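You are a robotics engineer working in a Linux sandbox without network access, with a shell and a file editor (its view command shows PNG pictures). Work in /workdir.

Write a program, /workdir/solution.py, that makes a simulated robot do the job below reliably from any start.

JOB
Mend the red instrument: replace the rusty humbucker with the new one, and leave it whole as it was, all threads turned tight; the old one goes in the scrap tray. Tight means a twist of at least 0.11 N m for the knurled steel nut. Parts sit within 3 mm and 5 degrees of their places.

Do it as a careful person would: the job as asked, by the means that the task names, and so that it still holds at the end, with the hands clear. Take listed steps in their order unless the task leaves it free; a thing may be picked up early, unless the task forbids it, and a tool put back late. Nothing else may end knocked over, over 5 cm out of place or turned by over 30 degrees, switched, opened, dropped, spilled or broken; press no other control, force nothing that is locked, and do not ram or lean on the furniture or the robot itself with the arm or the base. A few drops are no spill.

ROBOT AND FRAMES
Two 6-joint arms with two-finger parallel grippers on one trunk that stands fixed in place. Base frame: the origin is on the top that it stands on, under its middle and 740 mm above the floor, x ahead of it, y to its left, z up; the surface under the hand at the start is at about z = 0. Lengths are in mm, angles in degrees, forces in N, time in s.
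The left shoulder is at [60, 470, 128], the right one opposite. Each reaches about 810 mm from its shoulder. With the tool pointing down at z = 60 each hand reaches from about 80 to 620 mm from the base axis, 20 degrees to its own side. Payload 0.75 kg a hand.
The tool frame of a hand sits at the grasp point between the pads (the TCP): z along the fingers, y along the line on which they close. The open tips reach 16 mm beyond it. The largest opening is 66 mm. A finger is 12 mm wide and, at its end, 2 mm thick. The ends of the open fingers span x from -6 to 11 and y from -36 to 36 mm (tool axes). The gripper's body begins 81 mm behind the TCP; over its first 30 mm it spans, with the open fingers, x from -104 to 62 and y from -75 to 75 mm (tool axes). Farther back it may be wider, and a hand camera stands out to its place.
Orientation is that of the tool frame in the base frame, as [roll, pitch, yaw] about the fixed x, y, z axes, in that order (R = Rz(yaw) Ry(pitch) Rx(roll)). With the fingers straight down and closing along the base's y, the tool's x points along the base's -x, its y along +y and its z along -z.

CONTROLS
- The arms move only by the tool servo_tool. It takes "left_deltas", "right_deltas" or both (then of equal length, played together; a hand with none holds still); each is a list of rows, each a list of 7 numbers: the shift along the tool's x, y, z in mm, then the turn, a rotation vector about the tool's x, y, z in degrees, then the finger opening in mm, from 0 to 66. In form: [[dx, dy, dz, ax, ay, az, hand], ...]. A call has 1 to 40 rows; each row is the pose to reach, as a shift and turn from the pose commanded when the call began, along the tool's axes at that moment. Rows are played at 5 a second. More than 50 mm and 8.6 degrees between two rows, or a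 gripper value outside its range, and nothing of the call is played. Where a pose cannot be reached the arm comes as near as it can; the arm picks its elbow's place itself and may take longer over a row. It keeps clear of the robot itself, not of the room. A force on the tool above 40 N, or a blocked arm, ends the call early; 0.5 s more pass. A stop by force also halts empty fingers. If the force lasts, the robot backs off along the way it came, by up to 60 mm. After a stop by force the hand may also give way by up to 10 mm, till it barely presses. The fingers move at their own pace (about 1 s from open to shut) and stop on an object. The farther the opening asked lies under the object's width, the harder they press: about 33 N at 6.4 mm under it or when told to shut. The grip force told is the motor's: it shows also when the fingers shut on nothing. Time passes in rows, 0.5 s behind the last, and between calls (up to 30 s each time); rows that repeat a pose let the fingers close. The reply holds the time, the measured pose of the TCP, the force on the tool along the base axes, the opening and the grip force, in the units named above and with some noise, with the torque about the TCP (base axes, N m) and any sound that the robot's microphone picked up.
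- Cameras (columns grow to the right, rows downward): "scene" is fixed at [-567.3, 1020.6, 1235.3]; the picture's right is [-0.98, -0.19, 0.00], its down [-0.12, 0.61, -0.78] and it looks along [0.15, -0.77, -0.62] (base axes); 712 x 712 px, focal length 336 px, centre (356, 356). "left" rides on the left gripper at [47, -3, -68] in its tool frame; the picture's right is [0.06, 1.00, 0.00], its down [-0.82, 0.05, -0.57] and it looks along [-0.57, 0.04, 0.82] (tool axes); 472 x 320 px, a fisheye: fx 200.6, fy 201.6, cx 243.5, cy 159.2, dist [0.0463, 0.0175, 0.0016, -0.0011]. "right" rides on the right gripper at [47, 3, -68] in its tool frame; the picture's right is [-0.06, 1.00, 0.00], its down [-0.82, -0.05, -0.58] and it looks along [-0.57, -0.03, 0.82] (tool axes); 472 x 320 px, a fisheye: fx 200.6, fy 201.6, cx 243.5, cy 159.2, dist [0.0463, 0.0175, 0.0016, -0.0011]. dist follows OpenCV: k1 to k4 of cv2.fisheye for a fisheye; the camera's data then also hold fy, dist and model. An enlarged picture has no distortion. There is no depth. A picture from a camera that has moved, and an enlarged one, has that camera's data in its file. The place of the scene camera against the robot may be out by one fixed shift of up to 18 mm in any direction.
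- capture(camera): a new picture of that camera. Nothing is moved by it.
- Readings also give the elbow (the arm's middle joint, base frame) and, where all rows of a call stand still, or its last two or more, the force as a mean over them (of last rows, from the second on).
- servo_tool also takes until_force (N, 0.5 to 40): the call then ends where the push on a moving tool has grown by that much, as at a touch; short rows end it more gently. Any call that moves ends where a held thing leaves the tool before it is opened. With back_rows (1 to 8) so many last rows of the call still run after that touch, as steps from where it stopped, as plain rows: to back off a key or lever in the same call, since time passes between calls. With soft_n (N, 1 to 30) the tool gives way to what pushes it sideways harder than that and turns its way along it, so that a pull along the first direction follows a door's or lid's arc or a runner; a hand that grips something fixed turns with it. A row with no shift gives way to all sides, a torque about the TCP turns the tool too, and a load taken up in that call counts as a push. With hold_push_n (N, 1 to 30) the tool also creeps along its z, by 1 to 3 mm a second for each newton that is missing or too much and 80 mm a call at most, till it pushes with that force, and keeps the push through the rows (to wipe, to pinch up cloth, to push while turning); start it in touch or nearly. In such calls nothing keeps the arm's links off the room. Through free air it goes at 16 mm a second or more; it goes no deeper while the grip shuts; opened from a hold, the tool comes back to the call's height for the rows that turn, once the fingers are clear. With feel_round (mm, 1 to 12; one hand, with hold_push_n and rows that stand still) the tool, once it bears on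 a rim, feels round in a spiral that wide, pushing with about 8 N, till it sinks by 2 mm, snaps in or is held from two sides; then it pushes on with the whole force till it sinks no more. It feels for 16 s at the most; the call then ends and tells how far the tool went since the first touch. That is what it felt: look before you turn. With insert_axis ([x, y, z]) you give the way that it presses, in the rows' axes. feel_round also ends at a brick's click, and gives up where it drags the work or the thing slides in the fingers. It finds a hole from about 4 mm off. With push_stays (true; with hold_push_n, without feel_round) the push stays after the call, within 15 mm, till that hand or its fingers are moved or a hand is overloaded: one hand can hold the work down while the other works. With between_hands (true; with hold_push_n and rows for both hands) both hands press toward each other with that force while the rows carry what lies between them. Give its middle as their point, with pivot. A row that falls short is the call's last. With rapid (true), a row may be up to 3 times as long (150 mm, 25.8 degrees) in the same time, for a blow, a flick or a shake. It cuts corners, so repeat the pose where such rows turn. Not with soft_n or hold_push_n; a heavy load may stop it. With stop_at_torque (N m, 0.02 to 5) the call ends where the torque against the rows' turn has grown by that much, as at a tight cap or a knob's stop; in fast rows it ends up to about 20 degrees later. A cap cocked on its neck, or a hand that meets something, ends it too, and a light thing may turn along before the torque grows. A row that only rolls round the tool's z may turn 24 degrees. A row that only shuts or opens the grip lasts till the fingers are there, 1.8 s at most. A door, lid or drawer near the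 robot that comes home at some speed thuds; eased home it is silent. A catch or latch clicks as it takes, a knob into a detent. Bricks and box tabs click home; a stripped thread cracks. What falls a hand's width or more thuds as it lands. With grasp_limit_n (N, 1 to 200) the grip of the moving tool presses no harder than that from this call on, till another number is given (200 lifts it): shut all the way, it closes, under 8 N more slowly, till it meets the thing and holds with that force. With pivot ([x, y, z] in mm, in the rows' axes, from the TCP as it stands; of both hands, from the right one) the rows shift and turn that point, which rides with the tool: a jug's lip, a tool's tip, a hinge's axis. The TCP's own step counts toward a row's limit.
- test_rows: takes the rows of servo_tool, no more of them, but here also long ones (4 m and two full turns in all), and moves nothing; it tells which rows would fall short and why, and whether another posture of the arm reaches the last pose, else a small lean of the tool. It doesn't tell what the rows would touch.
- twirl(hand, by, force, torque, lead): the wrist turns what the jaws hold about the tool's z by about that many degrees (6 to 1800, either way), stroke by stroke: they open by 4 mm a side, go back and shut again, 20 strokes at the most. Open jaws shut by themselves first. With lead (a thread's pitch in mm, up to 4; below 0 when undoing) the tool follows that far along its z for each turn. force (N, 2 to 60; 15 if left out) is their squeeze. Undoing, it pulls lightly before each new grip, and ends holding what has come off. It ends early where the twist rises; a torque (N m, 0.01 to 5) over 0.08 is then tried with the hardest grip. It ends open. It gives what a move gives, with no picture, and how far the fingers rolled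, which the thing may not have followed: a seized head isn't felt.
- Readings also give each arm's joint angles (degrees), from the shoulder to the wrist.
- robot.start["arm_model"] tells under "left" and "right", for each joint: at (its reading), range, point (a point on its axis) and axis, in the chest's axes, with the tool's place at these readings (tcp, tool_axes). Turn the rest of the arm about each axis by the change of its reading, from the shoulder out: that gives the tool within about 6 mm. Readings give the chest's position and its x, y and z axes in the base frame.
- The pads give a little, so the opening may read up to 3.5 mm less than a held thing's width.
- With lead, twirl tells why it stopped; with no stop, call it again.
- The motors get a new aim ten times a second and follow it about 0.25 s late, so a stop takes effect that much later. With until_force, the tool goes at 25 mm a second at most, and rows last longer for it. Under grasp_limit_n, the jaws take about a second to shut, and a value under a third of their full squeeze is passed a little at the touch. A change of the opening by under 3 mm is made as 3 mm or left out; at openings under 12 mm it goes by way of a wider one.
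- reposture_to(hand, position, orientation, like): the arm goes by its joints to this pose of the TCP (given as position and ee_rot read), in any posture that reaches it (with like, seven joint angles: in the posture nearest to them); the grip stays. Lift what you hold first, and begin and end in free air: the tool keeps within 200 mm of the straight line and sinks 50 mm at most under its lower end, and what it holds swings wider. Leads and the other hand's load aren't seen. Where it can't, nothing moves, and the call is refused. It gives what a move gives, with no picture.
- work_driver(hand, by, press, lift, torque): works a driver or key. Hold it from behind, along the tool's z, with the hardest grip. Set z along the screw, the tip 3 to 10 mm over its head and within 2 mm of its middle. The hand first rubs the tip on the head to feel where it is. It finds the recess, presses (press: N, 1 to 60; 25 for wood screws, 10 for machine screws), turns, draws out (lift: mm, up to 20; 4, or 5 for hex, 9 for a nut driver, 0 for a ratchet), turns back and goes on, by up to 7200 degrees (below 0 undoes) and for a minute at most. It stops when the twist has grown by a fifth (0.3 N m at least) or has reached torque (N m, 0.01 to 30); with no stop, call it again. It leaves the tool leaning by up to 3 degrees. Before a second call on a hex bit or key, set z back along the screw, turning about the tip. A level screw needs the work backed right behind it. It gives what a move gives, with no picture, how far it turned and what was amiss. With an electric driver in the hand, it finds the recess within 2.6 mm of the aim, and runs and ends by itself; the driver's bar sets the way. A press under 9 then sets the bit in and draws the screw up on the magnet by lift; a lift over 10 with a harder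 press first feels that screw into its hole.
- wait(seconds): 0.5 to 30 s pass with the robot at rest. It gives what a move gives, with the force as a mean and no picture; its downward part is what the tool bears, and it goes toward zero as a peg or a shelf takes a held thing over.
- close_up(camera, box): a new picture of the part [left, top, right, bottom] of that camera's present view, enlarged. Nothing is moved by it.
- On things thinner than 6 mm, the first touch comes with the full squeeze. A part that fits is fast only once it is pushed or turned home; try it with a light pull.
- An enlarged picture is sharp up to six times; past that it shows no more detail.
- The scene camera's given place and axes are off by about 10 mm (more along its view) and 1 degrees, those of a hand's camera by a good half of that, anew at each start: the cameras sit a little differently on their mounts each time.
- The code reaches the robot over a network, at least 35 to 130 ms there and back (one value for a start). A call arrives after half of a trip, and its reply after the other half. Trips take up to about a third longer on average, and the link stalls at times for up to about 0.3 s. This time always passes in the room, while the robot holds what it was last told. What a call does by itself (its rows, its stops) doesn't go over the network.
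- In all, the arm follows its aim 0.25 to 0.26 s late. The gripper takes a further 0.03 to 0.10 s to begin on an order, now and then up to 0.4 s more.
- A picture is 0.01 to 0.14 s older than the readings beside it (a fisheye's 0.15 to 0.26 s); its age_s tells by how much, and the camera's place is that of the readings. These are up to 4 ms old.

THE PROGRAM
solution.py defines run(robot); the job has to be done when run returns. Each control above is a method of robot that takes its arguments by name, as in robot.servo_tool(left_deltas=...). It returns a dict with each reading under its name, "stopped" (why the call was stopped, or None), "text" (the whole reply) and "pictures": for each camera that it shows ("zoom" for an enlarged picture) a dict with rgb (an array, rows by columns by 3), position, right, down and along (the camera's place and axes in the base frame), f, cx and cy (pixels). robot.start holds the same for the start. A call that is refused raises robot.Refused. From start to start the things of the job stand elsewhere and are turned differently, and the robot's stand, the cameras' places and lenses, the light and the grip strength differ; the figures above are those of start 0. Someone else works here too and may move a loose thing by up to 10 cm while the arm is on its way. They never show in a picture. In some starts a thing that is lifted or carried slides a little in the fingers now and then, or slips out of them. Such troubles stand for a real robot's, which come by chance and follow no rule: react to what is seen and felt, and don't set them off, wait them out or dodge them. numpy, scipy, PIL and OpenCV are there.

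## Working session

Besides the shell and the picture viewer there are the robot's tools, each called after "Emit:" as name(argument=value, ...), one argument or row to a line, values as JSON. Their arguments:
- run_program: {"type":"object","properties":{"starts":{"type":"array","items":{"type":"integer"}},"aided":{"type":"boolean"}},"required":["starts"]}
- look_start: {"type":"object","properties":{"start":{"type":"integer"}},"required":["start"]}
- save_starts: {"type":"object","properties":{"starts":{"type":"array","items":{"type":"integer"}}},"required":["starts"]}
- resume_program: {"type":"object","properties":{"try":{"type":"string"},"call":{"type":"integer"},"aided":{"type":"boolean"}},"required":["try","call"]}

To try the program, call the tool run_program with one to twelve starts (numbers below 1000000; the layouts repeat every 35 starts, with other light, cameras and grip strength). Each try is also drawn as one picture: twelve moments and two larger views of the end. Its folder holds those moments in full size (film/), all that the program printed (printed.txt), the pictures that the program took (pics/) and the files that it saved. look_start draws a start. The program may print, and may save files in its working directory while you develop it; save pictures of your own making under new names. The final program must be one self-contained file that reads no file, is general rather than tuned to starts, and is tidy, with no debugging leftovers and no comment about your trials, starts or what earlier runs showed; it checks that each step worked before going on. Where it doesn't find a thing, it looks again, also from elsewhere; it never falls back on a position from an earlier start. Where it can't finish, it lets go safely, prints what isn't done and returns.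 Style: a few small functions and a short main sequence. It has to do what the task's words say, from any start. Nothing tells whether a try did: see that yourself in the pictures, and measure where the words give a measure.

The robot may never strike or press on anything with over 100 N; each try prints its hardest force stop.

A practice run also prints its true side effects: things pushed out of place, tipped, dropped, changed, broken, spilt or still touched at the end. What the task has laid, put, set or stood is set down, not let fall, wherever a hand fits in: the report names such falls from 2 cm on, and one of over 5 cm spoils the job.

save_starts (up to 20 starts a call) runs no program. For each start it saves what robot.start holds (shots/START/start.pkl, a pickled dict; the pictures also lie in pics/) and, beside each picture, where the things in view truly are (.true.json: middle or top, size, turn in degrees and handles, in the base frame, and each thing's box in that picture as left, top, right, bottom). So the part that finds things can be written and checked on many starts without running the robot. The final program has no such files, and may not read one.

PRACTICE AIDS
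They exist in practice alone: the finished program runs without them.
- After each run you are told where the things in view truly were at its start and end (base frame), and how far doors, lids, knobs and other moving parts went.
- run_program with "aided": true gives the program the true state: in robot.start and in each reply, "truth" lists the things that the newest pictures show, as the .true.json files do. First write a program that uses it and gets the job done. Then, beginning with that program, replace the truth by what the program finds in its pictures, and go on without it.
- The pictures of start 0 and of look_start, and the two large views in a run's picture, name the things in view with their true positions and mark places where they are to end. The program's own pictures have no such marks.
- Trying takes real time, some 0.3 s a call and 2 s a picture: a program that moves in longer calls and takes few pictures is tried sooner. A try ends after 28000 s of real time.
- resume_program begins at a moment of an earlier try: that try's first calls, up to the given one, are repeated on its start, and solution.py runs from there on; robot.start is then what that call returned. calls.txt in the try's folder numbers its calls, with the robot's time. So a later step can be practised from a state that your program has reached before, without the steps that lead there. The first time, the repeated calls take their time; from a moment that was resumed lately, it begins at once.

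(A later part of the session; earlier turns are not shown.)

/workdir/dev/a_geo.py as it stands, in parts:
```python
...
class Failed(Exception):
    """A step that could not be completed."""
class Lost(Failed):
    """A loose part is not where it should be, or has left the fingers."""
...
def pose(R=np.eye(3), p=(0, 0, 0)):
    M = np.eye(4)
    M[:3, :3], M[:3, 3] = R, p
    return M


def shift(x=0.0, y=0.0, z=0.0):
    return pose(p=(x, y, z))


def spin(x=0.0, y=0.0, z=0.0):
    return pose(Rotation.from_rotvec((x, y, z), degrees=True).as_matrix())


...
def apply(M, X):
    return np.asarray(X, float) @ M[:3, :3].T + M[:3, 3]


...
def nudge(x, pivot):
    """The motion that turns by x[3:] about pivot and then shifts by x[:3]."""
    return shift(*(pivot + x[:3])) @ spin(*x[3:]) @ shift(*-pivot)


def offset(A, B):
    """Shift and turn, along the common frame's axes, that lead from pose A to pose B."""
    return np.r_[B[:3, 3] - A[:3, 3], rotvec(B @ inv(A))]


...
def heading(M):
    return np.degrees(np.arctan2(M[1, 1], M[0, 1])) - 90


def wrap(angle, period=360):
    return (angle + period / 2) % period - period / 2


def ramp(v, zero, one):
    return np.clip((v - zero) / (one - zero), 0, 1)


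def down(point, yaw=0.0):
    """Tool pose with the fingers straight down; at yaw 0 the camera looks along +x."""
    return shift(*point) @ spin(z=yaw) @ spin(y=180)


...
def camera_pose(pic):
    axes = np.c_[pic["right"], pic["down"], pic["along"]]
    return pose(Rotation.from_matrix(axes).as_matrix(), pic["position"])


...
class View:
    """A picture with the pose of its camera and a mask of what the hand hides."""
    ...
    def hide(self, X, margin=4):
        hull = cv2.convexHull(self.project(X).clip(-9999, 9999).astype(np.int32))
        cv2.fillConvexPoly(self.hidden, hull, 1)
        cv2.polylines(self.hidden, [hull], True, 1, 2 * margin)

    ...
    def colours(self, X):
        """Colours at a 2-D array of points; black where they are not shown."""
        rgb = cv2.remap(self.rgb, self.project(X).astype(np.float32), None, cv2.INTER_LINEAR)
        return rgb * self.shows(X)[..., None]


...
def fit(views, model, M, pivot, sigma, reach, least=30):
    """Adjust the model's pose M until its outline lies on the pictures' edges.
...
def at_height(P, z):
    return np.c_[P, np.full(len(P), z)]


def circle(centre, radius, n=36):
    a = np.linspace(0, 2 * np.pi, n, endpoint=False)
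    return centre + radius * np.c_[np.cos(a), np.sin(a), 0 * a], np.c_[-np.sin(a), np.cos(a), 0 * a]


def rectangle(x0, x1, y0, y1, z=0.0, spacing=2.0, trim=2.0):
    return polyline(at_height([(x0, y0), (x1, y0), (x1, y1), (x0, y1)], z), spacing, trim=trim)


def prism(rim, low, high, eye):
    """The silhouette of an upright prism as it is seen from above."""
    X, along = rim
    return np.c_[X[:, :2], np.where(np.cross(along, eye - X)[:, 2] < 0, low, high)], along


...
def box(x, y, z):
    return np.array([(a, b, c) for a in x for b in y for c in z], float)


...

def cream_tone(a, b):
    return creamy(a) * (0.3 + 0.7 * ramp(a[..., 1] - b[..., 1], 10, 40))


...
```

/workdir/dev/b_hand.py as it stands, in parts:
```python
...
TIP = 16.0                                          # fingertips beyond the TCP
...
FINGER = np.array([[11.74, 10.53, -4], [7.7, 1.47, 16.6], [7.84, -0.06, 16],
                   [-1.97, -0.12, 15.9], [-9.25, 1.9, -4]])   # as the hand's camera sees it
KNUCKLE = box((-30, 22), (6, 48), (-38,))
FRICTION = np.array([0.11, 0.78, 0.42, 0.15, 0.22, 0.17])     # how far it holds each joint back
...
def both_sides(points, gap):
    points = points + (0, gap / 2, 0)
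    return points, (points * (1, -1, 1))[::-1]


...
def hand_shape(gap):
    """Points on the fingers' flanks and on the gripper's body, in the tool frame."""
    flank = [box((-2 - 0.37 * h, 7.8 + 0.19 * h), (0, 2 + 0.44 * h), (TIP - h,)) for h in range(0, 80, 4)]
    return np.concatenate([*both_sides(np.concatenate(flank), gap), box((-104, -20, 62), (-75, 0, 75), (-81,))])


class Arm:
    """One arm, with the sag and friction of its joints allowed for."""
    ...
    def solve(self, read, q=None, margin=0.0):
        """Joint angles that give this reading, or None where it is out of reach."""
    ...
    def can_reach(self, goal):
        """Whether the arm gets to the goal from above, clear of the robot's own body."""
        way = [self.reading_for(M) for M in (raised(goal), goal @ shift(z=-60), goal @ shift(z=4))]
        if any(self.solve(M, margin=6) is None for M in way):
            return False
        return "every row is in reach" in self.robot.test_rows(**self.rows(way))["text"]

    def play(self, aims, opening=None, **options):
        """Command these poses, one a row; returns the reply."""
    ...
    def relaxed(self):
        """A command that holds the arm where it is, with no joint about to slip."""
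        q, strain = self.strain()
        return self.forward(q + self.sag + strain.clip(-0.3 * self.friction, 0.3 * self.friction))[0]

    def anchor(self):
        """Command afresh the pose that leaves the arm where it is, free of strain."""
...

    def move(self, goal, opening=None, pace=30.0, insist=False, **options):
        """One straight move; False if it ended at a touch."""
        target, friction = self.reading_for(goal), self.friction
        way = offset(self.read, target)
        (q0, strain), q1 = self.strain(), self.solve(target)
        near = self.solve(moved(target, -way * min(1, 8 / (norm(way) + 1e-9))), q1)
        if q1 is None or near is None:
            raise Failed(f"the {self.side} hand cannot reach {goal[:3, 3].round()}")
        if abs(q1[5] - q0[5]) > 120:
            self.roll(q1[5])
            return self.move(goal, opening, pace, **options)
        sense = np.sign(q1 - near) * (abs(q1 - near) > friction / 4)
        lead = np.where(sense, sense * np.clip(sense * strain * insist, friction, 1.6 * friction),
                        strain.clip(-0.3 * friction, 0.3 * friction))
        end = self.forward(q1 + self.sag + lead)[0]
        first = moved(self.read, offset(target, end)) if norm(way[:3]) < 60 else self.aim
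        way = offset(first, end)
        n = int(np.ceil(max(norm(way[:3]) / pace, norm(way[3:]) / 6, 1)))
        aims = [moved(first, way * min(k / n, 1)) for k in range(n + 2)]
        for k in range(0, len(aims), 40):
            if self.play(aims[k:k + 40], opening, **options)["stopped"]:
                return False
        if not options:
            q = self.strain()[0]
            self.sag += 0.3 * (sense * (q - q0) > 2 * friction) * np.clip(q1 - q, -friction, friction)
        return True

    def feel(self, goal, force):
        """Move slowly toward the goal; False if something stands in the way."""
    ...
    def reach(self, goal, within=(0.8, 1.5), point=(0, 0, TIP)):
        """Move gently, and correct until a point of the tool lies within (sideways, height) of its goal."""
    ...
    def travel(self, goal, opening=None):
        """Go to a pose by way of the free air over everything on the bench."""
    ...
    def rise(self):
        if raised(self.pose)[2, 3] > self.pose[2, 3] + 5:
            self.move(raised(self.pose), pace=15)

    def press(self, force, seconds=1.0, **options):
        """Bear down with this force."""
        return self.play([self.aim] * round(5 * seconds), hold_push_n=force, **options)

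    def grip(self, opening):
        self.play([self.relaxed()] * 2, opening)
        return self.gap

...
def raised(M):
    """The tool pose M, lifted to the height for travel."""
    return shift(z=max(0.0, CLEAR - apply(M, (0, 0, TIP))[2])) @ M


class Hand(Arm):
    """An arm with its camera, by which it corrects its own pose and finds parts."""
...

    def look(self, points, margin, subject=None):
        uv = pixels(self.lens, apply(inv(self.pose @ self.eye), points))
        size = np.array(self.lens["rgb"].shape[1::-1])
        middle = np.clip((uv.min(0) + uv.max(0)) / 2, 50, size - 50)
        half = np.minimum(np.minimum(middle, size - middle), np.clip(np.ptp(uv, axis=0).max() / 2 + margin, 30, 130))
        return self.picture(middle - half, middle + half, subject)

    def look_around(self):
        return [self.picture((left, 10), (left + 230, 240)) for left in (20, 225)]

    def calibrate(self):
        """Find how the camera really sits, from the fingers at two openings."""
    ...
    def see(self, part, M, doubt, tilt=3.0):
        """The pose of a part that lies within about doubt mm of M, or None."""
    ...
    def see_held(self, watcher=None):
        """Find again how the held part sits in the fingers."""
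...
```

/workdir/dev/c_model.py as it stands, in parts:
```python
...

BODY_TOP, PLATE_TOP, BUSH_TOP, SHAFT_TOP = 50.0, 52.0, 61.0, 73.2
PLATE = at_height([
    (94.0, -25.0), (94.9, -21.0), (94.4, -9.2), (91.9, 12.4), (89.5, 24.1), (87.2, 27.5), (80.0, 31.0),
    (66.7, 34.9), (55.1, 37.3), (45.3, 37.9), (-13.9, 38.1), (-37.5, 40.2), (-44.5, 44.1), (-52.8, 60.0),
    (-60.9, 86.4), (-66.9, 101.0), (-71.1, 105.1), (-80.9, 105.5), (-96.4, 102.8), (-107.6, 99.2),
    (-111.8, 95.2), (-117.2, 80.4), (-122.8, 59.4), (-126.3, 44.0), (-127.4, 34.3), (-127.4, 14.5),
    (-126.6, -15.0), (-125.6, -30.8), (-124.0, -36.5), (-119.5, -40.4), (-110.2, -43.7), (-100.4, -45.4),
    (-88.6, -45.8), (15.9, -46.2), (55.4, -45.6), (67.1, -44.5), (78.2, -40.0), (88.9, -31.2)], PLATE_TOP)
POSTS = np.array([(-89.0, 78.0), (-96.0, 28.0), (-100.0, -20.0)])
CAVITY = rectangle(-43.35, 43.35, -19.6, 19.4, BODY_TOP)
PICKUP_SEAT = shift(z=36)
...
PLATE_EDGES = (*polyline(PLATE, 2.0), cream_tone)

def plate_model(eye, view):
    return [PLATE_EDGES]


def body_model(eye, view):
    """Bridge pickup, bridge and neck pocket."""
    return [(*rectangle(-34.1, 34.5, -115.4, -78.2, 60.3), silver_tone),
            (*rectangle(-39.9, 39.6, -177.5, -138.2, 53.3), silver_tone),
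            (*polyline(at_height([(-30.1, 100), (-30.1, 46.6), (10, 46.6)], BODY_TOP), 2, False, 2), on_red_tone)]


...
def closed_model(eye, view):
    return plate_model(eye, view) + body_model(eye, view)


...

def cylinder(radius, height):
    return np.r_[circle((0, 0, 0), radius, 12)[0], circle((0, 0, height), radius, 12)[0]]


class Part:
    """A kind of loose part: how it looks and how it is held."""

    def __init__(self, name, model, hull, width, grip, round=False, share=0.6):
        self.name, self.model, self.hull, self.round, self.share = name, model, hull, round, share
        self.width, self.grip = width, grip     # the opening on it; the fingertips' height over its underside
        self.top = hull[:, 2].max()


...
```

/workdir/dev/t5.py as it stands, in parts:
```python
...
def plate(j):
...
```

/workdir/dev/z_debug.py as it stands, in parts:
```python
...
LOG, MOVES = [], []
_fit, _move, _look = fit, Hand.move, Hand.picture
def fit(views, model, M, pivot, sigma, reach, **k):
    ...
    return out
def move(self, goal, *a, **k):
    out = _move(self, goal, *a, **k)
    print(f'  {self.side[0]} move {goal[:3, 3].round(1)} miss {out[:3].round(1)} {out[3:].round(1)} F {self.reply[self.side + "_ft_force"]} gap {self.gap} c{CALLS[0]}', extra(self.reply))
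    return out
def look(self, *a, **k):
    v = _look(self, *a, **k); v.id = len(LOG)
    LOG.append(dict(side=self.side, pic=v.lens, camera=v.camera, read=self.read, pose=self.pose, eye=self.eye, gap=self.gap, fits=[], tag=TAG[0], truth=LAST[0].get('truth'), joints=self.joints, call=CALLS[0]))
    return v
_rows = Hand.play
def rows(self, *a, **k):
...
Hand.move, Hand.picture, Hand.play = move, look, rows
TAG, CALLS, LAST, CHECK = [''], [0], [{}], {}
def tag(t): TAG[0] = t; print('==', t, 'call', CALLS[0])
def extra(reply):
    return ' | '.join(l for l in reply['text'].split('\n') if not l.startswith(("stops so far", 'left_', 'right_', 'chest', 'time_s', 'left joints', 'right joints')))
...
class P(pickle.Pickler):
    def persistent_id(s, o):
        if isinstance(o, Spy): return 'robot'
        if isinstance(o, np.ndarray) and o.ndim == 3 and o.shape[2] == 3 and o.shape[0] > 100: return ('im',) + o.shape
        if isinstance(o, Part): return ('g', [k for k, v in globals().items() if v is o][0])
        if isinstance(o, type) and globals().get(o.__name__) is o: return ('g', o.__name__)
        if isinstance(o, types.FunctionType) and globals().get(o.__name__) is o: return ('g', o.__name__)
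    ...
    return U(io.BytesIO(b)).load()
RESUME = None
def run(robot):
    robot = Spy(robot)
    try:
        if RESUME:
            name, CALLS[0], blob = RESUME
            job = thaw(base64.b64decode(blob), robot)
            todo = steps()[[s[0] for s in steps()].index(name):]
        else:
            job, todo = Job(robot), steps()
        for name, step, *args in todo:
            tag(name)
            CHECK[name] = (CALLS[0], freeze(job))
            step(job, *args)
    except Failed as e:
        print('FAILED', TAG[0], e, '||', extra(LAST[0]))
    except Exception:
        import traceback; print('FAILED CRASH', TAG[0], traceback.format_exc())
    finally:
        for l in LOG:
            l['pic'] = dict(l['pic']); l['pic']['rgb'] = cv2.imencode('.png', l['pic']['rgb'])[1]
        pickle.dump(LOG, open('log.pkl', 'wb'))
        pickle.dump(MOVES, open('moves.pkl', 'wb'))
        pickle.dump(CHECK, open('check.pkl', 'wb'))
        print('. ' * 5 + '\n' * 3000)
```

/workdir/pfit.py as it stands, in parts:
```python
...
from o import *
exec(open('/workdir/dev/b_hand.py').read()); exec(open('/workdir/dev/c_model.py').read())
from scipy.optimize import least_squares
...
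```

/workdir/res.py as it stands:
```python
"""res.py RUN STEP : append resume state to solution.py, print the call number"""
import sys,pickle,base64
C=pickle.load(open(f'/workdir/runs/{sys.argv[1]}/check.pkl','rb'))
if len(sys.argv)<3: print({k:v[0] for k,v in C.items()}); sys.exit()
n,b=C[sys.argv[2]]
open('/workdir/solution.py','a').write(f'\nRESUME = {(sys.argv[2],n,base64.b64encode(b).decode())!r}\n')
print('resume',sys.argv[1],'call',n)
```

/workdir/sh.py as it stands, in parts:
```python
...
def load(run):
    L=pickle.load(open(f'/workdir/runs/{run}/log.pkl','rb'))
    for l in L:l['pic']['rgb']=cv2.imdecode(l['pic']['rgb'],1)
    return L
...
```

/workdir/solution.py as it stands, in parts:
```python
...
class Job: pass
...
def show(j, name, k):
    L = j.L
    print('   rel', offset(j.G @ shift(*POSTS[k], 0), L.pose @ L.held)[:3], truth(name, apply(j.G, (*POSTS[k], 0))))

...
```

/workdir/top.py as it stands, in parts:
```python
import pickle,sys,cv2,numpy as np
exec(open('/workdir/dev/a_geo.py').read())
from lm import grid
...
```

View /workdir/m.png

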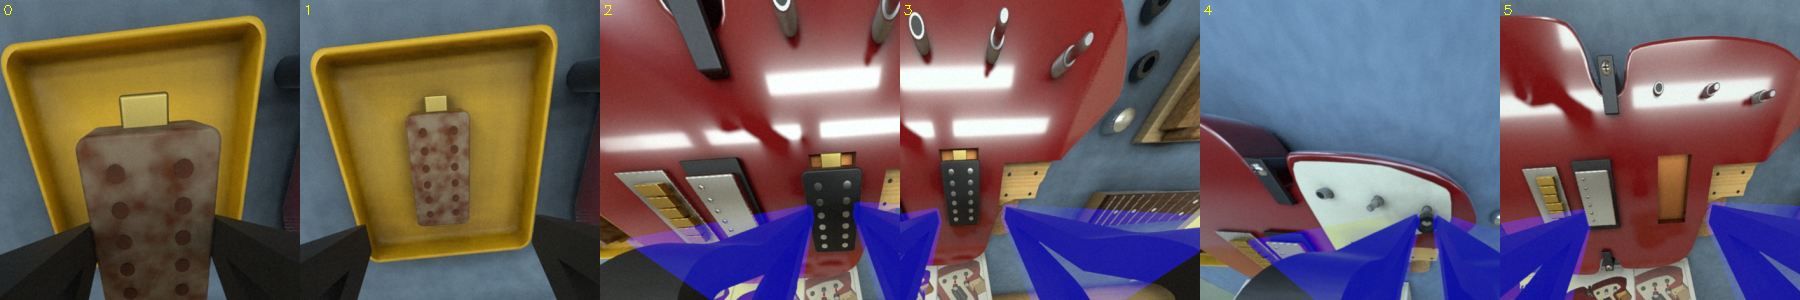

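```bash
cd /workdir && sed -i 's/KNUCKLE = box((-30, 22), (6, 48), (-38,))/KNUCKLE = box((-30, 17), (6, 80), (-38,))/' dev/b_hand.py && python3 - <<'E'
s=open('dev/c_model.py').read()
s=s[:s.index('class Part:')]
s=s.replace('''POSTS = np.array''','''BODY = at_height([
    (-75, 139), (-104, 122), (-122, 94), (-131, 38), (-130, -44), (-145, -94), (-150, -150), (-144, -186),
    (-122, -230), (-102, -244), (54, -244), (100, -220), (131, -190), (138, -130), (130, -14), (120, 14),
    (96, 34), (14, 50), (9, 99), (-31, 108)], BODY_TOP)
CLAMPS = [rectangle(*sides, 66, trim=0)[0] for sides in ((-43, -23, -274, -228), (-127, -85, -77, -57), (85, 132, -112, -92))]
POSTS = np.array''')
s=s.replace('''def plate_model(eye, view):
    return [PLATE_EDGES]
''','''def plate_model(eye, view):
    return [PLATE_EDGES, *[(*circle((*post, PLATE_TOP), 5.23, 24), shade_tone) for post in POSTS]]
''')
s=s.replace("return plate_model(eye, view) + body_model(eye, view)","return body_model(eye, view) + [PLATE_EDGES]")
s=s.replace('''def cylinder(''','''def tray_model(eye, view):
    X, along = prism(rectangle(-65, 65, -65, 65, spacing=3, trim=12), 0, 30, eye)
    return [(X, along, yellow_tone)]


def cylinder(''')
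s+='''@dataclass(eq=False)
class Part:
    """A loose part: how it looks, how it is held, and where it was seen last."""
    name: str
    model: object                   # its edges, for fitting
    hull: np.ndarray                # points that enclose it
    likeness: object                # how much a colour speaks for it
    turns: tuple                    # the turns about the upright that leave it looking the same
    width: float = 0.0              # the opening that reads when it is held
    grasp: np.ndarray = None        # the tool's pose on it
    slide: float = 0.0              # how far along it the fingers may also take it
    share: float = 0.6              # so much of its outline must be seen
    outline: np.ndarray = None      # its footprint, if that is not the hull's
    pose: np.ndarray = None

    @property
    def round(self):
        return len(self.turns) > 4

    @property
    def top(self):
        return self.hull[:, 2].max()

    @property
    def footprint(self):
        points = (self.hull if self.outline is None else self.outline)[:, :2].astype(np.float32)
        return cv2.convexHull(points)[:, 0] if self.outline is None else points


ANY_TURN = tuple(range(-180, 180, 30))
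PICKUP_HULL = np.r_[box((-35, 35), (-19, 19), (0, 26.6)), box((-43, 43), (-7, 7), (0, 3))]
NEW = Part("new humbucker", new_model, PICKUP_HULL, metallic, (0, 180), 37.4, down((0, 0, 17.5 + TIP)), 24)
RUSTY = replace(NEW, name="rusty humbucker", model=rusty_model)
NUT = Part("nut", nut_model, cylinder(8.8, 8), metallic, ANY_TURN, 16.0, down((0, 0, 2 + TIP)), share=0.55)
KNOB = Part("knob", knob_model, cylinder(10.5, 18), metallic, ANY_TURN, 20.0, down((0, 0, 4 + TIP)))
TRAY = Part("scrap tray", tray_model, box((-65, 65), (-65, 65), (0, 30)), yellowish, (0, 90, 180, 270))
THUMB_REST = shift(65.5, 4, 56.5) @ spin(x=-25) @ down((0, 0, TIP), -90)
COVER = Part("scratch plate", plate_model, PLATE, creamy, (0,), 11.2, THUMB_REST, outline=PLATE)
'''
open('dev/c_model.py','w').write(s)
s=open('dev/a_geo.py').read()
s=s.replace('''def cream_tone(''','''def yellowish(c):
    r, g, b = np.moveaxis(c + 1, -1, 0)
    return ramp(b / g, 0.62, 0.45) * ramp(g / r, 0.55, 0.65)


def metallic(c):
    return c.min(-1) / (c.max(-1) + 1) - 0.5 * c.max(-1) / 255


def yellow_tone(a, b):
    return ramp(yellowish(a) - yellowish(b), 0.1, 0.5)


def cream_tone(''')
open('dev/a_geo.py','w').write(s)
E
cat > dev/d_find.py <<'E'


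# ---------------------------------------------------------------- finding things on the bench

CELL = 2.0                          # of the map of the bench within the arms' reach
GRID = np.stack(np.meshgrid(np.arange(0, 680, CELL), np.arange(-600, 600, CELL), indexing="ij"), -1)


def cells(points):
    return np.round((np.asarray(points)[..., :2] - GRID[0, 0]) / CELL).astype(np.int32)[..., ::-1]


def covered(outlines):
    """The map's cells that lie inside of these outlines."""
    mask = np.zeros(GRID.shape[:2], np.uint8)
    for outline in outlines:
        cv2.fillPoly(mask, [cells(outline)], 1)
    return mask > 0


def top_view(views, height):
    """The pictures as one map, with what they show taken to lie at this height; black where unseen."""
    X = np.dstack([GRID, np.broadcast_to(height, GRID.shape[:2])])
    rgb = np.zeros(X.shape, np.float32)
    for view in views:
        rgb = np.where(rgb.any(-1, keepdims=True), rgb, view.colours(X))
    return rgb


def likely_places(rgb, part, allowed, count):
    """Where, and how turned, the part's footprint stands out most from its surroundings."""
    seen = rgb.any(-1).astype(np.float32)
    likeness = part.likeness(rgb) * seen
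    half = int(norm(part.footprint, axis=1).max() / CELL) + 8
    yaws = [0] if part.round else np.arange(0, 360 / len(part.turns), 10)
    scores = []
    for yaw in yaws:
        inside = np.zeros((2 * half + 1,) * 2, np.float32)
        outline = apply(spin(z=yaw), at_height(part.footprint, 0))[:, 1::-1] / CELL + half
        cv2.fillPoly(inside, [np.round(16 * outline).astype(np.int32)], 1, shift=4)
        ring = cv2.dilate(inside, np.ones((11, 11))) - cv2.dilate(inside, np.ones((3, 3)))
        (a, shown), (b, around) = [[cv2.filter2D(m, -1, k / k.sum(), borderType=cv2.BORDER_CONSTANT)
                                    for m in (likeness, seen)] for k in (inside, ring)]
        scores.append((a / (shown + 0.01) - b / (around + 0.01)) * ramp(shown, 0.4, 0.9) * (around > 0.3))
    best, score = np.argmax(scores, 0), np.max(scores, 0) * allowed
    for _ in range(count):
        cell = np.unravel_index(score.argmax(), score.shape)
        if score[cell] < 0.05:
            return
        yield shift(*GRID[cell]) @ spin(z=yaws[best[cell]])
        score[norm(GRID - GRID[cell], axis=-1) < 0.7 * half * CELL] = 0


def lookouts(hand, near):
    """Poses from which the hand's camera sees the bench round a point, then farther off."""
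    side = 1 if hand.side == "left" else -1
    for dx, dy, lean in ((0, 0, 20), (-90, 40, 35), (110, -40, 0), (-40, -130, 25), (0, 130, 10), (110, 130, 0)):
        x, y = np.clip(near[0] + dx, 240, 380), side * np.clip(side * near[1] + dy, -10, 420)
        yield down((x, y, 200)) @ spin(y=-lean)


def clearance(points, obstacles):
    """How far the points stay from upright obstacles, each given by the outline of its top."""
    room = np.inf
    for outline in obstacles:
        polygon = outline[:, :2].astype(np.float32)
        for x, y, _ in points[points[:, 2] < outline[0, 2] + 1]:
            room = min(room, -cv2.pointPolygonTest(polygon, (x, y), True))
    return room


def grasps(part):
    """Ways to take a loose part, the plainest first: (awkwardness, turn, the tool's pose on it)."""
    found = []
    slides = np.unique(np.linspace(-part.slide, part.slide, 5))
    rolls = (0, 11, -11, 22, -22) if part.slide else (0,)
    for turn, slide, pitch, roll in product(part.turns, slides, range(-45, 46, 15), rolls):
        tips = apply(part.grasp, (0, 0, TIP))
        grasp = shift(x=slide) @ nudge(np.r_[0, 0, 0, roll, 0, 0], tips) @ part.grasp
        grasp = grasp @ nudge(np.r_[0, 0, 0, 0, pitch, 0], np.array([0, 0, TIP]))
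        lowest = apply(grasp, hand_shape(part.width + 12))[:, 2].min() - part.hull[:, 2].min()
        if lowest > -6:
            cost = abs(slide) / 12 + abs(pitch) / 12 + abs(roll) / 4
            cost += abs(wrap(heading(part.pose @ spin(z=turn) @ grasp))) / 200
            found.append((cost, turn, shift(z=max(0, 1.9 - lowest)) @ grasp))
    return sorted(found, key=lambda way: way[0])
E
cat > dev/e_job.py <<'E'


# ---------------------------------------------------------------- handling parts

class Bench:
    """The two hands, the instrument's pose G, and the loose parts."""

    def __init__(self, robot):
        self.left, self.right = self.hands = [Hand(robot, side) for side in ("left", "right")]
        self.left.team = self.right.team = self.hands
        self.G, self.model = None, closed_model
        self.plate, self.rusty, self.new, self.tray = map(replace, (COVER, RUSTY, NEW, TRAY))
        self.nuts, self.knobs = [replace(NUT) for _ in POSTS], [replace(KNOB) for _ in POSTS[:2]]

    def fix(self, hand, views=None):
        return hand.fix(self.model, self.G, views)

    def obstacles(self, but=None):
        parts = [self.plate, self.rusty, self.new, self.tray, *self.nuts, *self.knobs]
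        held = [hand.part for hand in self.hands]
        tops = [apply(part.pose, at_height(part.footprint, part.top)) for part in parts
                if part.pose is not None and part is not but and part not in held]
        return tops + [apply(self.G, outline) for outline in (BODY, *CLAMPS)]

    def search(self, hand, part):
        """Find a part from above, beginning where it was seen last."""
        near = np.array([260, -260]) if part.pose is None else part.pose[:2, 3]
        body = covered([apply(self.G, BODY)])
        others = covered(self.obstacles(part)[1:-4])
        distance = norm(GRID - near, axis=-1)
        allowed = ~others * (~body if part.pose is None else ramp(distance, 500, 120))
        for lookout in lookouts(hand, near):
            hand.travel(lookout, None if hand.part else 66)
            views = hand.look_around()
            self.fix(hand, views)
            floor = body * BODY_TOP - part.hull[:, 2].min()
            for M in likely_places(top_view(views, floor + 0.8 * part.top), part, allowed, 5):
                seen = hand.see(part, shift(z=floor[tuple(cells(M[:3, 3])[::-1])]) @ M, 7)
                if seen is not None:
                    part.pose = seen
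                    return
        raise Failed(f"the {part.name} is nowhere to be seen")

    def free_spot(self, hand, room):
        """A pose on the bare mat, with so much room round it, that the hand reaches with ease."""
        wish = apply(self.G, (-120, 190, 0) if hand is self.left else (-150, -310, 0))[:2]
        for lookout in lookouts(hand, wish):
            hand.travel(lookout)
            views = hand.look_around()
            self.fix(hand, views)
            rgb, taken = top_view(views, 0), covered(self.obstacles())
            hue, distance = rgb / (rgb.sum(-1, keepdims=True) + 1), norm(GRID - wish, axis=-1)
            mat = np.median(hue[rgb.any(-1) & ~taken & (distance < 150)], axis=0)
            bare = (norm(cv2.blur(hue, (3, 3)) - mat, axis=-1) < 0.05) & ~taken
            free = (cv2.distanceTransform(bare.astype(np.uint8), cv2.DIST_L2, 5) * CELL > room) & (GRID[..., 0] > 170)
            if free.any():
                spot = shift(*GRID[free][distance[free].argmin()]) @ spin(z=heading(self.G))
                if hand.can_reach(spot @ down((0, 0, TIP))):
                    return spot
        raise Failed("there is no free spot on the mat")

    def choose_grasp(self, hand, part):
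        """The plainest grasp of a loose part that is in reach and has room for the fingers."""
        obstacles, shape = self.obstacles(part), hand_shape(part.width + 10)
        for need in (4.0, 1.0, -2.0):
            for _, turn, grasp in grasps(part):
                goal = part.pose @ spin(z=turn) @ grasp
                if clearance(apply(goal, shape), obstacles) > need and hand.can_reach(goal):
                    part.pose = part.pose @ spin(z=turn)
                    return grasp, part.width + (10 if need < 4 or grasp[2, 2] > -0.99 or grasp[0, 3] else 12)
        raise Failed(f"the {part.name} lies out of the {hand.side} hand's reach")

    def approach(self, hand, part, grasp, opening):
        """Bring the open fingers round a part, looking again on the way."""
        for back, doubt in ((60, 9), (part.top - grasp[2, 3] + TIP + 8, 3)):
            hand.travel(part.pose @ grasp @ shift(z=-back), opening)
            if part.pose[2, 3] + part.top > BODY_TOP:
                self.fix(hand)
            seen = hand.see(part, part.pose, doubt)
            if seen is None:
                raise Lost(f"the {part.name} is not where it was")
            part.pose = seen
        hand.reach(part.pose @ grasp, (1.0, 1.5))

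    def take(self, hand, part, grasp, opening):
        self.approach(hand, part, grasp, opening)
        if abs(hand.grip(0) - part.width) > 2.5:
            raise Lost(f"the fingers missed the {part.name}")
        hand.part, hand.held = part, inv(hand.pose) @ part.pose
        hand.move(shift(z=30) @ hand.pose, pace=3)
        if part is not self.plate:
            hand.see_held()

    def release(self, hand):
        """Open the fingers and draw them back."""
        if hand.part:
            hand.part.pose = hand.pose @ hand.held
        hand.part = None
        hand.grip(min(max(hand.opening, hand.gap + 11), 66))
        hand.move(hand.pose @ shift(z=-40), pace=10)

    def set_down(self, hand, spot):
        part, goal = hand.part, spot @ inv(hand.held)
        hand.travel(shift(z=30) @ goal)
        if hand.feel(shift(z=-20) @ goal, 6):
            raise Failed(f"the {part.name} found nothing to rest on")
        self.release(hand)
        seen = hand.see(part, part.pose, 4)
        if seen is None:
            raise Lost(f"the {part.name} is not where it was set down")
        part.pose = seen

    def handle(self, hand, part, deliver, seated=False):
        """Take a part and deliver it; whenever it gets away, find it and begin again."""
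        for _ in range(6):
            try:
                if hand.part is not part and seated:
                    self.take(hand, part, part.grasp, part.width + 14)
                elif hand.part is not part:
                    grasp, opening = self.choose_grasp(hand, part)
                    self.take(hand, part, grasp, opening)
                    if norm(offset(grasp, part.grasp)) > 1:
                        self.set_down(hand, self.free_spot(hand, 55))
                        continue
                return deliver()
            except (Lost, Blocked) as trouble:
                print("Trying again:", trouble)
                if hand.part:
                    hand.rise()
                else:
                    self.release(hand)
                    self.search(hand, part)
                    seated = False
        raise Failed(f"the {part.name} got away again and again")

    def insert(self, hand, seat, entry, watcher=None, point=(0, 0, 0)):
        """Lower the held part onto its seat; where it catches on a rim, feel round or aim again."""
        def observe():
            if not watcher:
                self.fix(hand)
            hand.see_held(watcher)

        def seated():
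            miss = offset(seat @ shift(*point), hand.pose @ hand.held @ shift(*point))
            return norm(miss[:2]) < 3 and miss[2] < 2.2

        def goal(height):
            return shift(z=height) @ seat @ inv(hand.held)

        hand.travel(goal(entry + 20))
        observe()
        for attempt in range(6):
            for within in ((1.5, 2), (0.7, 2)):
                hand.reach(goal(entry), within, apply(hand.held, point))
                observe()
            hand.feel(goal(-1), 8)
            upright = (hand.aim[:3, :3].T @ (0, 0, -1)).tolist()
            if not seated() and (attempt or hand.part.width > 30):
                hand.press(5, feel_round=3, insert_axis=upright)
            if seated():
                hand.press(5, insert_axis=upright)
                hand.see_held(watcher)
                if seated():
                    return
            hand.move(shift(z=entry + 4 - offset(seat, hand.pose @ hand.held)[2]) @ hand.pose, pace=4)
            hand.see_held(watcher)
        raise Failed(f"the {hand.part.name} does not go into its place")

    def check_seated(self, hand, part, seat):
        seen = hand.see(part, seat, 2)
        if seen is None or norm(offset(seat, seen)[:2]) > 3 or abs(offset(seat, seen)[2]) > 2:
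            raise Lost(f"the {part.name} does not sit in its place")
        part.pose = seen


def rest(hand):
    hand.travel(down((300, 260 if hand.side == "left" else -280, 220)))


def regrip(hand, axis, height, angle):
    """Turn the open fingers back to this wrist angle and shut them on the nut."""
    hand.grip(28)
    hand.roll(angle)
    goal = down((*axis, height + TIP), heading(hand.pose))
    miss = offset(hand.pose, goal)
    if norm(miss[:2]) > 1.3 or abs(miss[2]) > 1.5:
        hand.reach(goal, (1, 1.3))
    if abs(hand.grip(0) - NUT.width) > 2.5:
        raise Lost("the nut is not on its post")


def tightening_stroke(hand, idle):
    """Turn the gripped nut on, slowly once it resists; returns the greatest twist that it took."""
    start, twists = None, []
    while hand.joints[5] > -160:
        step = min(4 if twists else 22, hand.joints[5] + 165)
        hand.play([hand.relaxed() @ shift(z=step / 360) @ spin(z=step)])
        twist = hand.twist(1) - np.median(idle)
        if twists or twist > 0.05:
            twist = hand.twist(5) - np.median(idle)
        if twist < 0.05:
            idle.append(twist + np.median(idle))
            twists, start = [], hand.pose
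            continue
        twists.append(twist)
        slipped = start is not None and norm(offset(start, hand.pose)[:2]) > 3
        if np.mean(twists[-2:]) > 0.16 or slipped or len(twists) > 10:
            break
    return np.mean(sorted(twists)[-2:]) if twists else 0.0


# ---------------------------------------------------------------- the steps of the job

def find_instrument(bench):
    hand = bench.left
    for arm in bench.hands:
        rest(arm)
        for lean in (0, 20, -15):
            arm.move(arm.pose @ spin(y=-lean))
            if arm.calibrate():
                break
        else:
            raise Failed(f"the {arm.side} camera does not show the fingers")
    for lookout in lookouts(hand, (360, 60)):
        hand.travel(lookout)
        views = hand.look_around()
        for M in likely_places(top_view(views, PLATE_TOP), COVER, 1, 2):
            if hand.fix(closed_model, M, views):
                break
        else:
            continue
        # The wrist's reading may be degrees out, so take the instrument's heading from a move along it.
        ends = []
        for place in ((-40, 150, 190), (-40, -10, 170)):
            hand.travel(M @ down(place))
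            if hand.fix(closed_model, M):
                ends.append((hand.read[:3, 3], hand.pose[:3, 3]))
        if len(ends) == 2:
            (read, seen), (read_to, seen_to) = ends
            turn = np.degrees(np.angle(complex(*(read_to - read)[:2]) / complex(*(seen_to - seen)[:2])))
            correction = nudge(np.r_[(read_to - seen_to)[:2], 0, 0, 0, turn], seen_to)
            bench.G, hand.error = correction @ M, offset(hand.read, correction @ hand.pose)
            bench.plate.pose, bench.rusty.pose = bench.G, bench.G @ PICKUP_SEAT
            for parts, height in ((bench.nuts, PLATE_TOP), (bench.knobs, KNOB_SEAT)):
                for part, post in zip(parts, POSTS):
                    part.pose = bench.G @ shift(*post, height)
            return
    raise Failed("the red instrument is nowhere to be seen")


def find_supplies(bench):
    rest(bench.left)
    bench.search(bench.right, bench.tray)
    bench.search(bench.right, bench.new)
    rest(bench.right)


def pull_knob(bench, k):
    hand = bench.left
    spot = bench.free_spot(hand, 30)
    bench.handle(hand, bench.knobs[k], lambda: bench.set_down(hand, spot), seated=True)


def undo_nut(bench, k):
    hand, nut = bench.left, bench.nuts[k]
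    spot = bench.free_spot(hand, 30)
    for height in (100, 72):
        hand.travel(nut.pose @ shift(z=height - 54) @ nut.grasp, 28)
        if not bench.fix(hand):
            raise Failed("the instrument is not where it was")
    hand.reach(nut.pose @ shift(z=2) @ nut.grasp, (1, 2))
    home = hand.joints[5]
    for stroke in range(12):
        regrip(hand, nut.pose[:2, 3], PLATE_TOP + 2 + min(0.9 * stroke, 4.6), -165)
        hand.roll(165, rise=0.9)
        if stroke > 5 and hand.feel(shift(z=9) @ hand.pose, 12):
            break
    else:
        raise Failed("the nut does not come off its thread")
    hand.part, hand.held = nut, inv(nut.grasp)

    def park():
        if hand.part is nut and abs(hand.joints[5]) > 150:
            hand.feel(shift(z=22) @ hand.pose, 12)
            hand.roll(home)
            hand.see_held()
        bench.set_down(hand, spot)
    bench.handle(hand, nut, park)


def hold_plate_aside(bench):
    hand = bench.left
    hand.travel(bench.G @ shift(-40, 210, 64) @ inv(hand.held))


def lift_plate(bench):
    def aside():
        bench.model = open_model
        hold_plate_aside(bench)
    bench.handle(bench.left, bench.plate, aside, seated=True)


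def scrap_rusty(bench):
    hand, tray = bench.right, bench.tray

    def into_tray():
        for _ in range(4):
            turn = min(tray.turns, key=lambda turn: abs(wrap(heading(tray.pose) + turn + 90)))
            spot = tray.pose @ spin(z=turn) @ shift(0, -12, 4)
            hand.travel(raised(spot @ inv(hand.held)))
            seen = hand.see(tray, tray.pose, 9)
            if seen is None:
                bench.search(hand, tray)
            elif norm(offset(tray.pose, seen)[:2]) < 20:
                spot, tray.pose = seen @ inv(tray.pose) @ spot, seen
                return bench.set_down(hand, spot)
            else:
                tray.pose = seen
        raise Failed("the scrap tray does not stay put")
    bench.handle(hand, bench.rusty, into_tray, seated=True)


def fit_new(bench):
    hand, seat = bench.right, bench.G @ PICKUP_SEAT

    def into_cavity():
        bench.insert(hand, seat, 20)
        bench.release(hand)
        bench.fix(hand)
        bench.check_seated(hand, bench.new, seat)
    bench.handle(hand, bench.new, into_cavity)


def refit_plate(bench):
    hand, watcher = bench.left, bench.right
    for place in ((-126, -117, 170), (-110, -140, 190), (-140, -100, 160)):
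        watcher.travel(bench.G @ down(place, 60), 66)
        watcher.anchor()
        if bench.fix(watcher):
            break
    else:
        raise Failed("the instrument is not where it was")

    def onto_posts():
        bench.insert(hand, bench.G, 28, watcher, (*POSTS[1], PLATE_TOP))
        bench.release(hand)
        bench.check_seated(watcher, bench.plate, bench.G)
    bench.handle(hand, bench.plate, onto_posts)
    bench.model = closed_model
    rest(watcher)


def do_up_nut(bench, k):
    hand, nut = bench.left, bench.nuts[k]
    seat = bench.G @ shift(*POSTS[k], PLATE_TOP)

    def onto_thread():
        bench.insert(hand, shift(z=5) @ seat, 20 if k < 2 else 9)
        axis, home, hand.part = (hand.pose @ hand.held)[:2, 3], hand.joints[5], None
        nut.pose, idle, tries = seat, [0.0], 0
        for stroke in range(13):
            regrip(hand, axis, PLATE_TOP + max(6.5 - 0.9 * stroke, 2.5), 165)
            twist = tightening_stroke(hand, idle)
            tries += twist > 0.08
            if twist > 0.14 or tries > 2:
                break
        hand.anchor()
        bench.release(hand)
        hand.roll(home)
        bench.fix(hand)
        bench.check_seated(hand, nut, seat)
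        if twist < 0.115:
            raise Failed(f"the nut took a twist of only {twist:.2f} N m")
    bench.handle(hand, nut, onto_thread)


def push_knob_on(bench, k):
    hand, knob = bench.left, bench.knobs[k]
    seat = shift(*bench.nuts[k].pose[:2, 3], KNOB_SEAT) @ spin(z=heading(bench.G))

    def onto_shaft():
        bench.insert(hand, shift(z=0.5) @ seat, 15)
        bench.release(hand)
        bench.fix(hand)
        bench.check_seated(hand, knob, seat)
        top = shift(*knob.pose[:2, 3], KNOB_SEAT + knob.top) @ down((-2.5, 0, TIP), heading(bench.G)) @ shift(x=-5)
        for force in (23, 28, 30):
            hand.move(shift(z=12) @ top, 6)
            hand.reach(shift(z=4) @ top, (1, 2))
            hand.feel(shift(z=-3) @ top, 6)
            snapped = "heard" in hand.press(force, 2)["text"]
            hand.move(shift(z=25) @ top, pace=10)
            if snapped:
                hand.grip(30)
                bench.fix(hand)
                return bench.check_seated(hand, knob, seat)
        raise Failed("the knob does not snap home")
    bench.handle(hand, knob, onto_shaft)


def clear_hands(bench):
    for hand in bench.hands:
        rest(hand)


def steps():
    return [("find", find_instrument), ("supplies", find_supplies),
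            *[(f"pull{k}", pull_knob, k) for k in range(2)],
            *[(f"undo{k}", undo_nut, k) for k in range(3)],
            ("lift", lift_plate), ("scrap", scrap_rusty), ("new", fit_new), ("refit", refit_plate),
            *[(f"nut{k}", do_up_nut, k) for k in range(3)],
            *[(f"knob{k}", push_knob_on, k) for k in range(2)],
            ("clear", clear_hands)]
E
sed -i 's/^BODY_TOP, PLATE_TOP, BUSH_TOP, SHAFT_TOP = 50.0, 52.0, 61.0, 73.2/BODY_TOP, PLATE_TOP, BUSH_TOP, KNOB_SEAT, SHAFT_TOP = 50.0, 52.0, 61.0, 62.0, 73.2/' dev/c_model.py
python3 - <<'E'
s=open('dev/z_debug.py').read()
s=s.replace("_fit, _move, _look = fit, Hand.move, Hand.picture","_fit, _move, _look = fit, Arm.move, Hand.picture")
a=s.index("def move(self");b=s.index("def look(self")
s=s[:a]+'''def move(self, goal, *a, **k):
    import sys
    out = _move(self, goal, *a, **k); m = offset(self.pose, goal)
    print(f'  {self.side[0]} {sys._getframe(1).f_code.co_name} {goal[:3, 3].round(1)} miss {m[:3].round(1)} {m[3:].round(1)} gap {self.gap} c{CALLS[0]}', TEXT[0])
    return out
TEXT = ['']
'''+s[b:]
a=s.index("_rows = Hand.play");b=s.index("TAG, CALLS")
s=s[:a]+'''_rows = Arm.play
def rows(self, *a, **k):
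    import sys
    who = sys._getframe(1).f_code.co_name
    out = _rows(self, *a, **k); TEXT[0] = extra(out)[:150]
    MOVES.append(dict(side=self.side, aim=self.aim, read=self.read, q=self.solve(self.read), qa=self.solve(self.aim), F=out[self.side + '_ft_force'], T=out[self.side + '_wrist_torque'], by=who, tag=TAG[0], text=extra(out)))
    if who not in ('move', 'tune'):
        print(f'  {self.side[0]} {who} at {self.pose[:3, 3].round(1)} j6 {self.joints[5]} F {out[self.side + "_ft_force"]} Tz {out[self.side + "_wrist_torque"][2]} gap {self.gap} c{CALLS[0]}', TEXT[0])
    return out
Arm.move, Hand.picture, Arm.play = move, look, rows
def traced(owner, name, show=lambda a, out: ''):
    f = getattr(owner, name) if owner else globals()[name]
    def g(*a, **k):
        out = f(*a, **k); print(f' > {name}', show(a, out)); return out
    setattr(owner, name, g) if owner else globals().__setitem__(name, g)
def brief(M): return None if M is None else np.r_[M[:3, 3], heading(M)].round(1)
traced(Arm, 'tune', lambda a, o: f'{a[0].side} sag {a[0].sag} friction {a[0].friction}')
traced(Hand, 'fix', lambda a, o: f'{o} {a[0].error}')
traced(Bench, 'search', lambda a, o: f'{a[2].name} {brief(a[2].pose)}')
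traced(Bench, 'free_spot', lambda a, o: brief(o))
traced(Bench, 'choose_grasp', lambda a, o: f'{brief(a[2].pose)} {offset(a[2].grasp, o[0])} {o[1]}')
traced(Bench, 'check_seated', lambda a, o: f'{a[2].name} {offset(a[3], a[2].pose)}')
traced(Hand, 'see_held', lambda a, o: f'{o} {offset(inv(a[0].part.grasp), a[0].held)}')
traced(None, 'tightening_stroke', lambda a, o: f'{o:.3f} idle {np.median(a[1]):.3f}')
'''+s[b:]
s=s.replace("        if isinstance(o, Part): return ('g', [k for k, v in globals().items() if v is o][0])\n","")
s=s.replace("Job(robot)","Bench(robot)")
s=s.replace("            step(job, *args)\n","            if name in STOP: break\n            step(job, *args)\n        print('FINISHED')\n").replace("RESUME = None","RESUME, STOP = None, ()")
s=s.replace("print('FAILED', TAG[0], e, '||', extra(LAST[0]))","import traceback; print('FAILED', TAG[0], e, '||', extra(LAST[0])[:300], [f.name for f in traceback.extract_tb(e.__traceback__)])")
open('dev/z_debug.py','w').write(s)
E
cat > build.sh <<'E'
#!/bin/bash
# build.sh [STOP step]
cd /workdir; cat dev/a_geo.py dev/b_hand.py dev/c_model.py dev/d_find.py dev/e_job.py dev/z_debug.py > solution.py
[ -n "$1" ] && echo "STOP = ('$1',)" >> solution.py
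python3 -c "exec(open('solution.py').read())"
E
./build.sh
cat > q1.py <<'E'
"""finder on the start pictures"""
exec(open('solution.py').read().split('# ---------------------------------------------------------------- DEV ONLY')[0])
import pickle,json,glob,time
np.set_printoptions(precision=1,suppress=True)
for n in range(0,35,2):
    s=pickle.load(open(f'shots/{n}/start.pkl','rb'));out=f'{n:2d}'
    for c,part in (('left',COVER),('right',TRAY),('right',NEW)):
        p=s['pictures'][c];v=View(p,camera_pose(p));H=pose(Rotation.from_euler('xyz',s[c+'_ee_rot'],degrees=True).as_matrix(),s[c+'_position'])
        for f in both_sides(np.r_[FINGER,KNUCKLE],66): v.hide(apply(H,f))
        t=time.time()
        for M in likely_places(top_view([v],.8*part.top if part is not COVER else 52),part,1,1):
            S,sh=fit([v],part.model,M,apply(M,part.hull).mean(0),(9,9,9,3,3,8),25)
            out+=f' | {part.name[:5]} {np.r_[M[:2,3],heading(M)]} {sh:.2f}'
    print(out,round(time.time()-t,1))
E
python3 q1.py
```

```text
 0 | scrat [ 408.   66. -180.] 0.42 | scrap [ 374. -326.   10.] 0.36 | new h [ 498.  -48. -200.] 0.36 0.8
 2 | scrat [ 562.  556. -180.] 0.32 | scrap [ 418. -362.   80.] 0.99 | new h [ 422. -272. -200.] 0.22 0.8
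 4 | scrat [366.  26.   0.] 0.90 | scrap [ 336. -390.   10.] 0.97 | new h [412. -84.  70.] 0.28 0.8
 6 | scrat [ 568.  552. -180.] 0.20 | scrap [ 354. -412.    0.] 0.92 | new h [364. -78.  20.] 0.20 0.8
 8 | scrat [348. -40.   0.] 0.83 | scrap [ 364. -410.   70.] 1.00 | new h [ 372. -132.    0.] 0.31 0.8
10 | scrat [372. -20.   0.] 0.85 | scrap [ 362. -346.   80.] 1.00 | new h [ 382. -266. -190.] 0.20 0.9
12 | scrat [368. -10.   0.] 0.86 | scrap [ 360. -342.   20.] 1.00 | new h [ 340. -258.   20.] 0.23 0.9
14 | scrat [368. -20.   0.] 0.85 | scrap [ 376. -348.   30.] 1.00 | new h [ 322. -276.   20.] 0.30 0.9
16 | scrat [258. 378.  90.] 0.44 | scrap [ 380. -414.    0.] 0.99 | new h [ 468. -428.   90.] 0.26 0.9
18 | scrat [364.   0.   0.] 0.83 | scrap [ 288. -390.    0.] 0.94 | new h [ 364. -104. -200.] 0.25 0.9
20 | scrat [376. -20.   0.] 0.79 | scrap [ 350. -342.   80.] 1.00 | new h [ 360. -258. -200.] 0.22 0.9
22 | scrat [360.  -2.   0.] 0.84 | scrap [ 358. -332.   20.] 0.94 | new h [ 324. -256.   10.] 0.27 0.8
24 | scrat [562. 552.  20.] 0.21 | scrap [ 322. -382.   10.] 1.00 | new h [ 342. -290.   10.] 0.33 0.9
26 | scrat [374. -28.   0.] 0.84 | scrap [ 420. -372.   30.] 1.00 | new h [ 378. -126.    0.] 0.28 0.9
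28 | scrat [358. -10.   0.] 0.86 | scrap [ 302. -444.   80.] 1.00 | new h [ 376. -110.   20.] 0.23 0.9
30 | scrat [ 570.   -2. -180.] 0.60 | scrap [ 414. -410.    0.] 0.97 | new h [386. -86.  20.] 0.24 0.8
32 | scrat [304. 398.  80.] 0.37 | scrap [ 406. -396.    0.] 0.96 | new h [ 368. -112.    0.] 0.29 0.7
34 | scrat [338. -30.   0.] 0.84 | scrap [ 414. -340.   80.] 0.99 | new h [ 444. -258. -190.] 0.24 0.8
```

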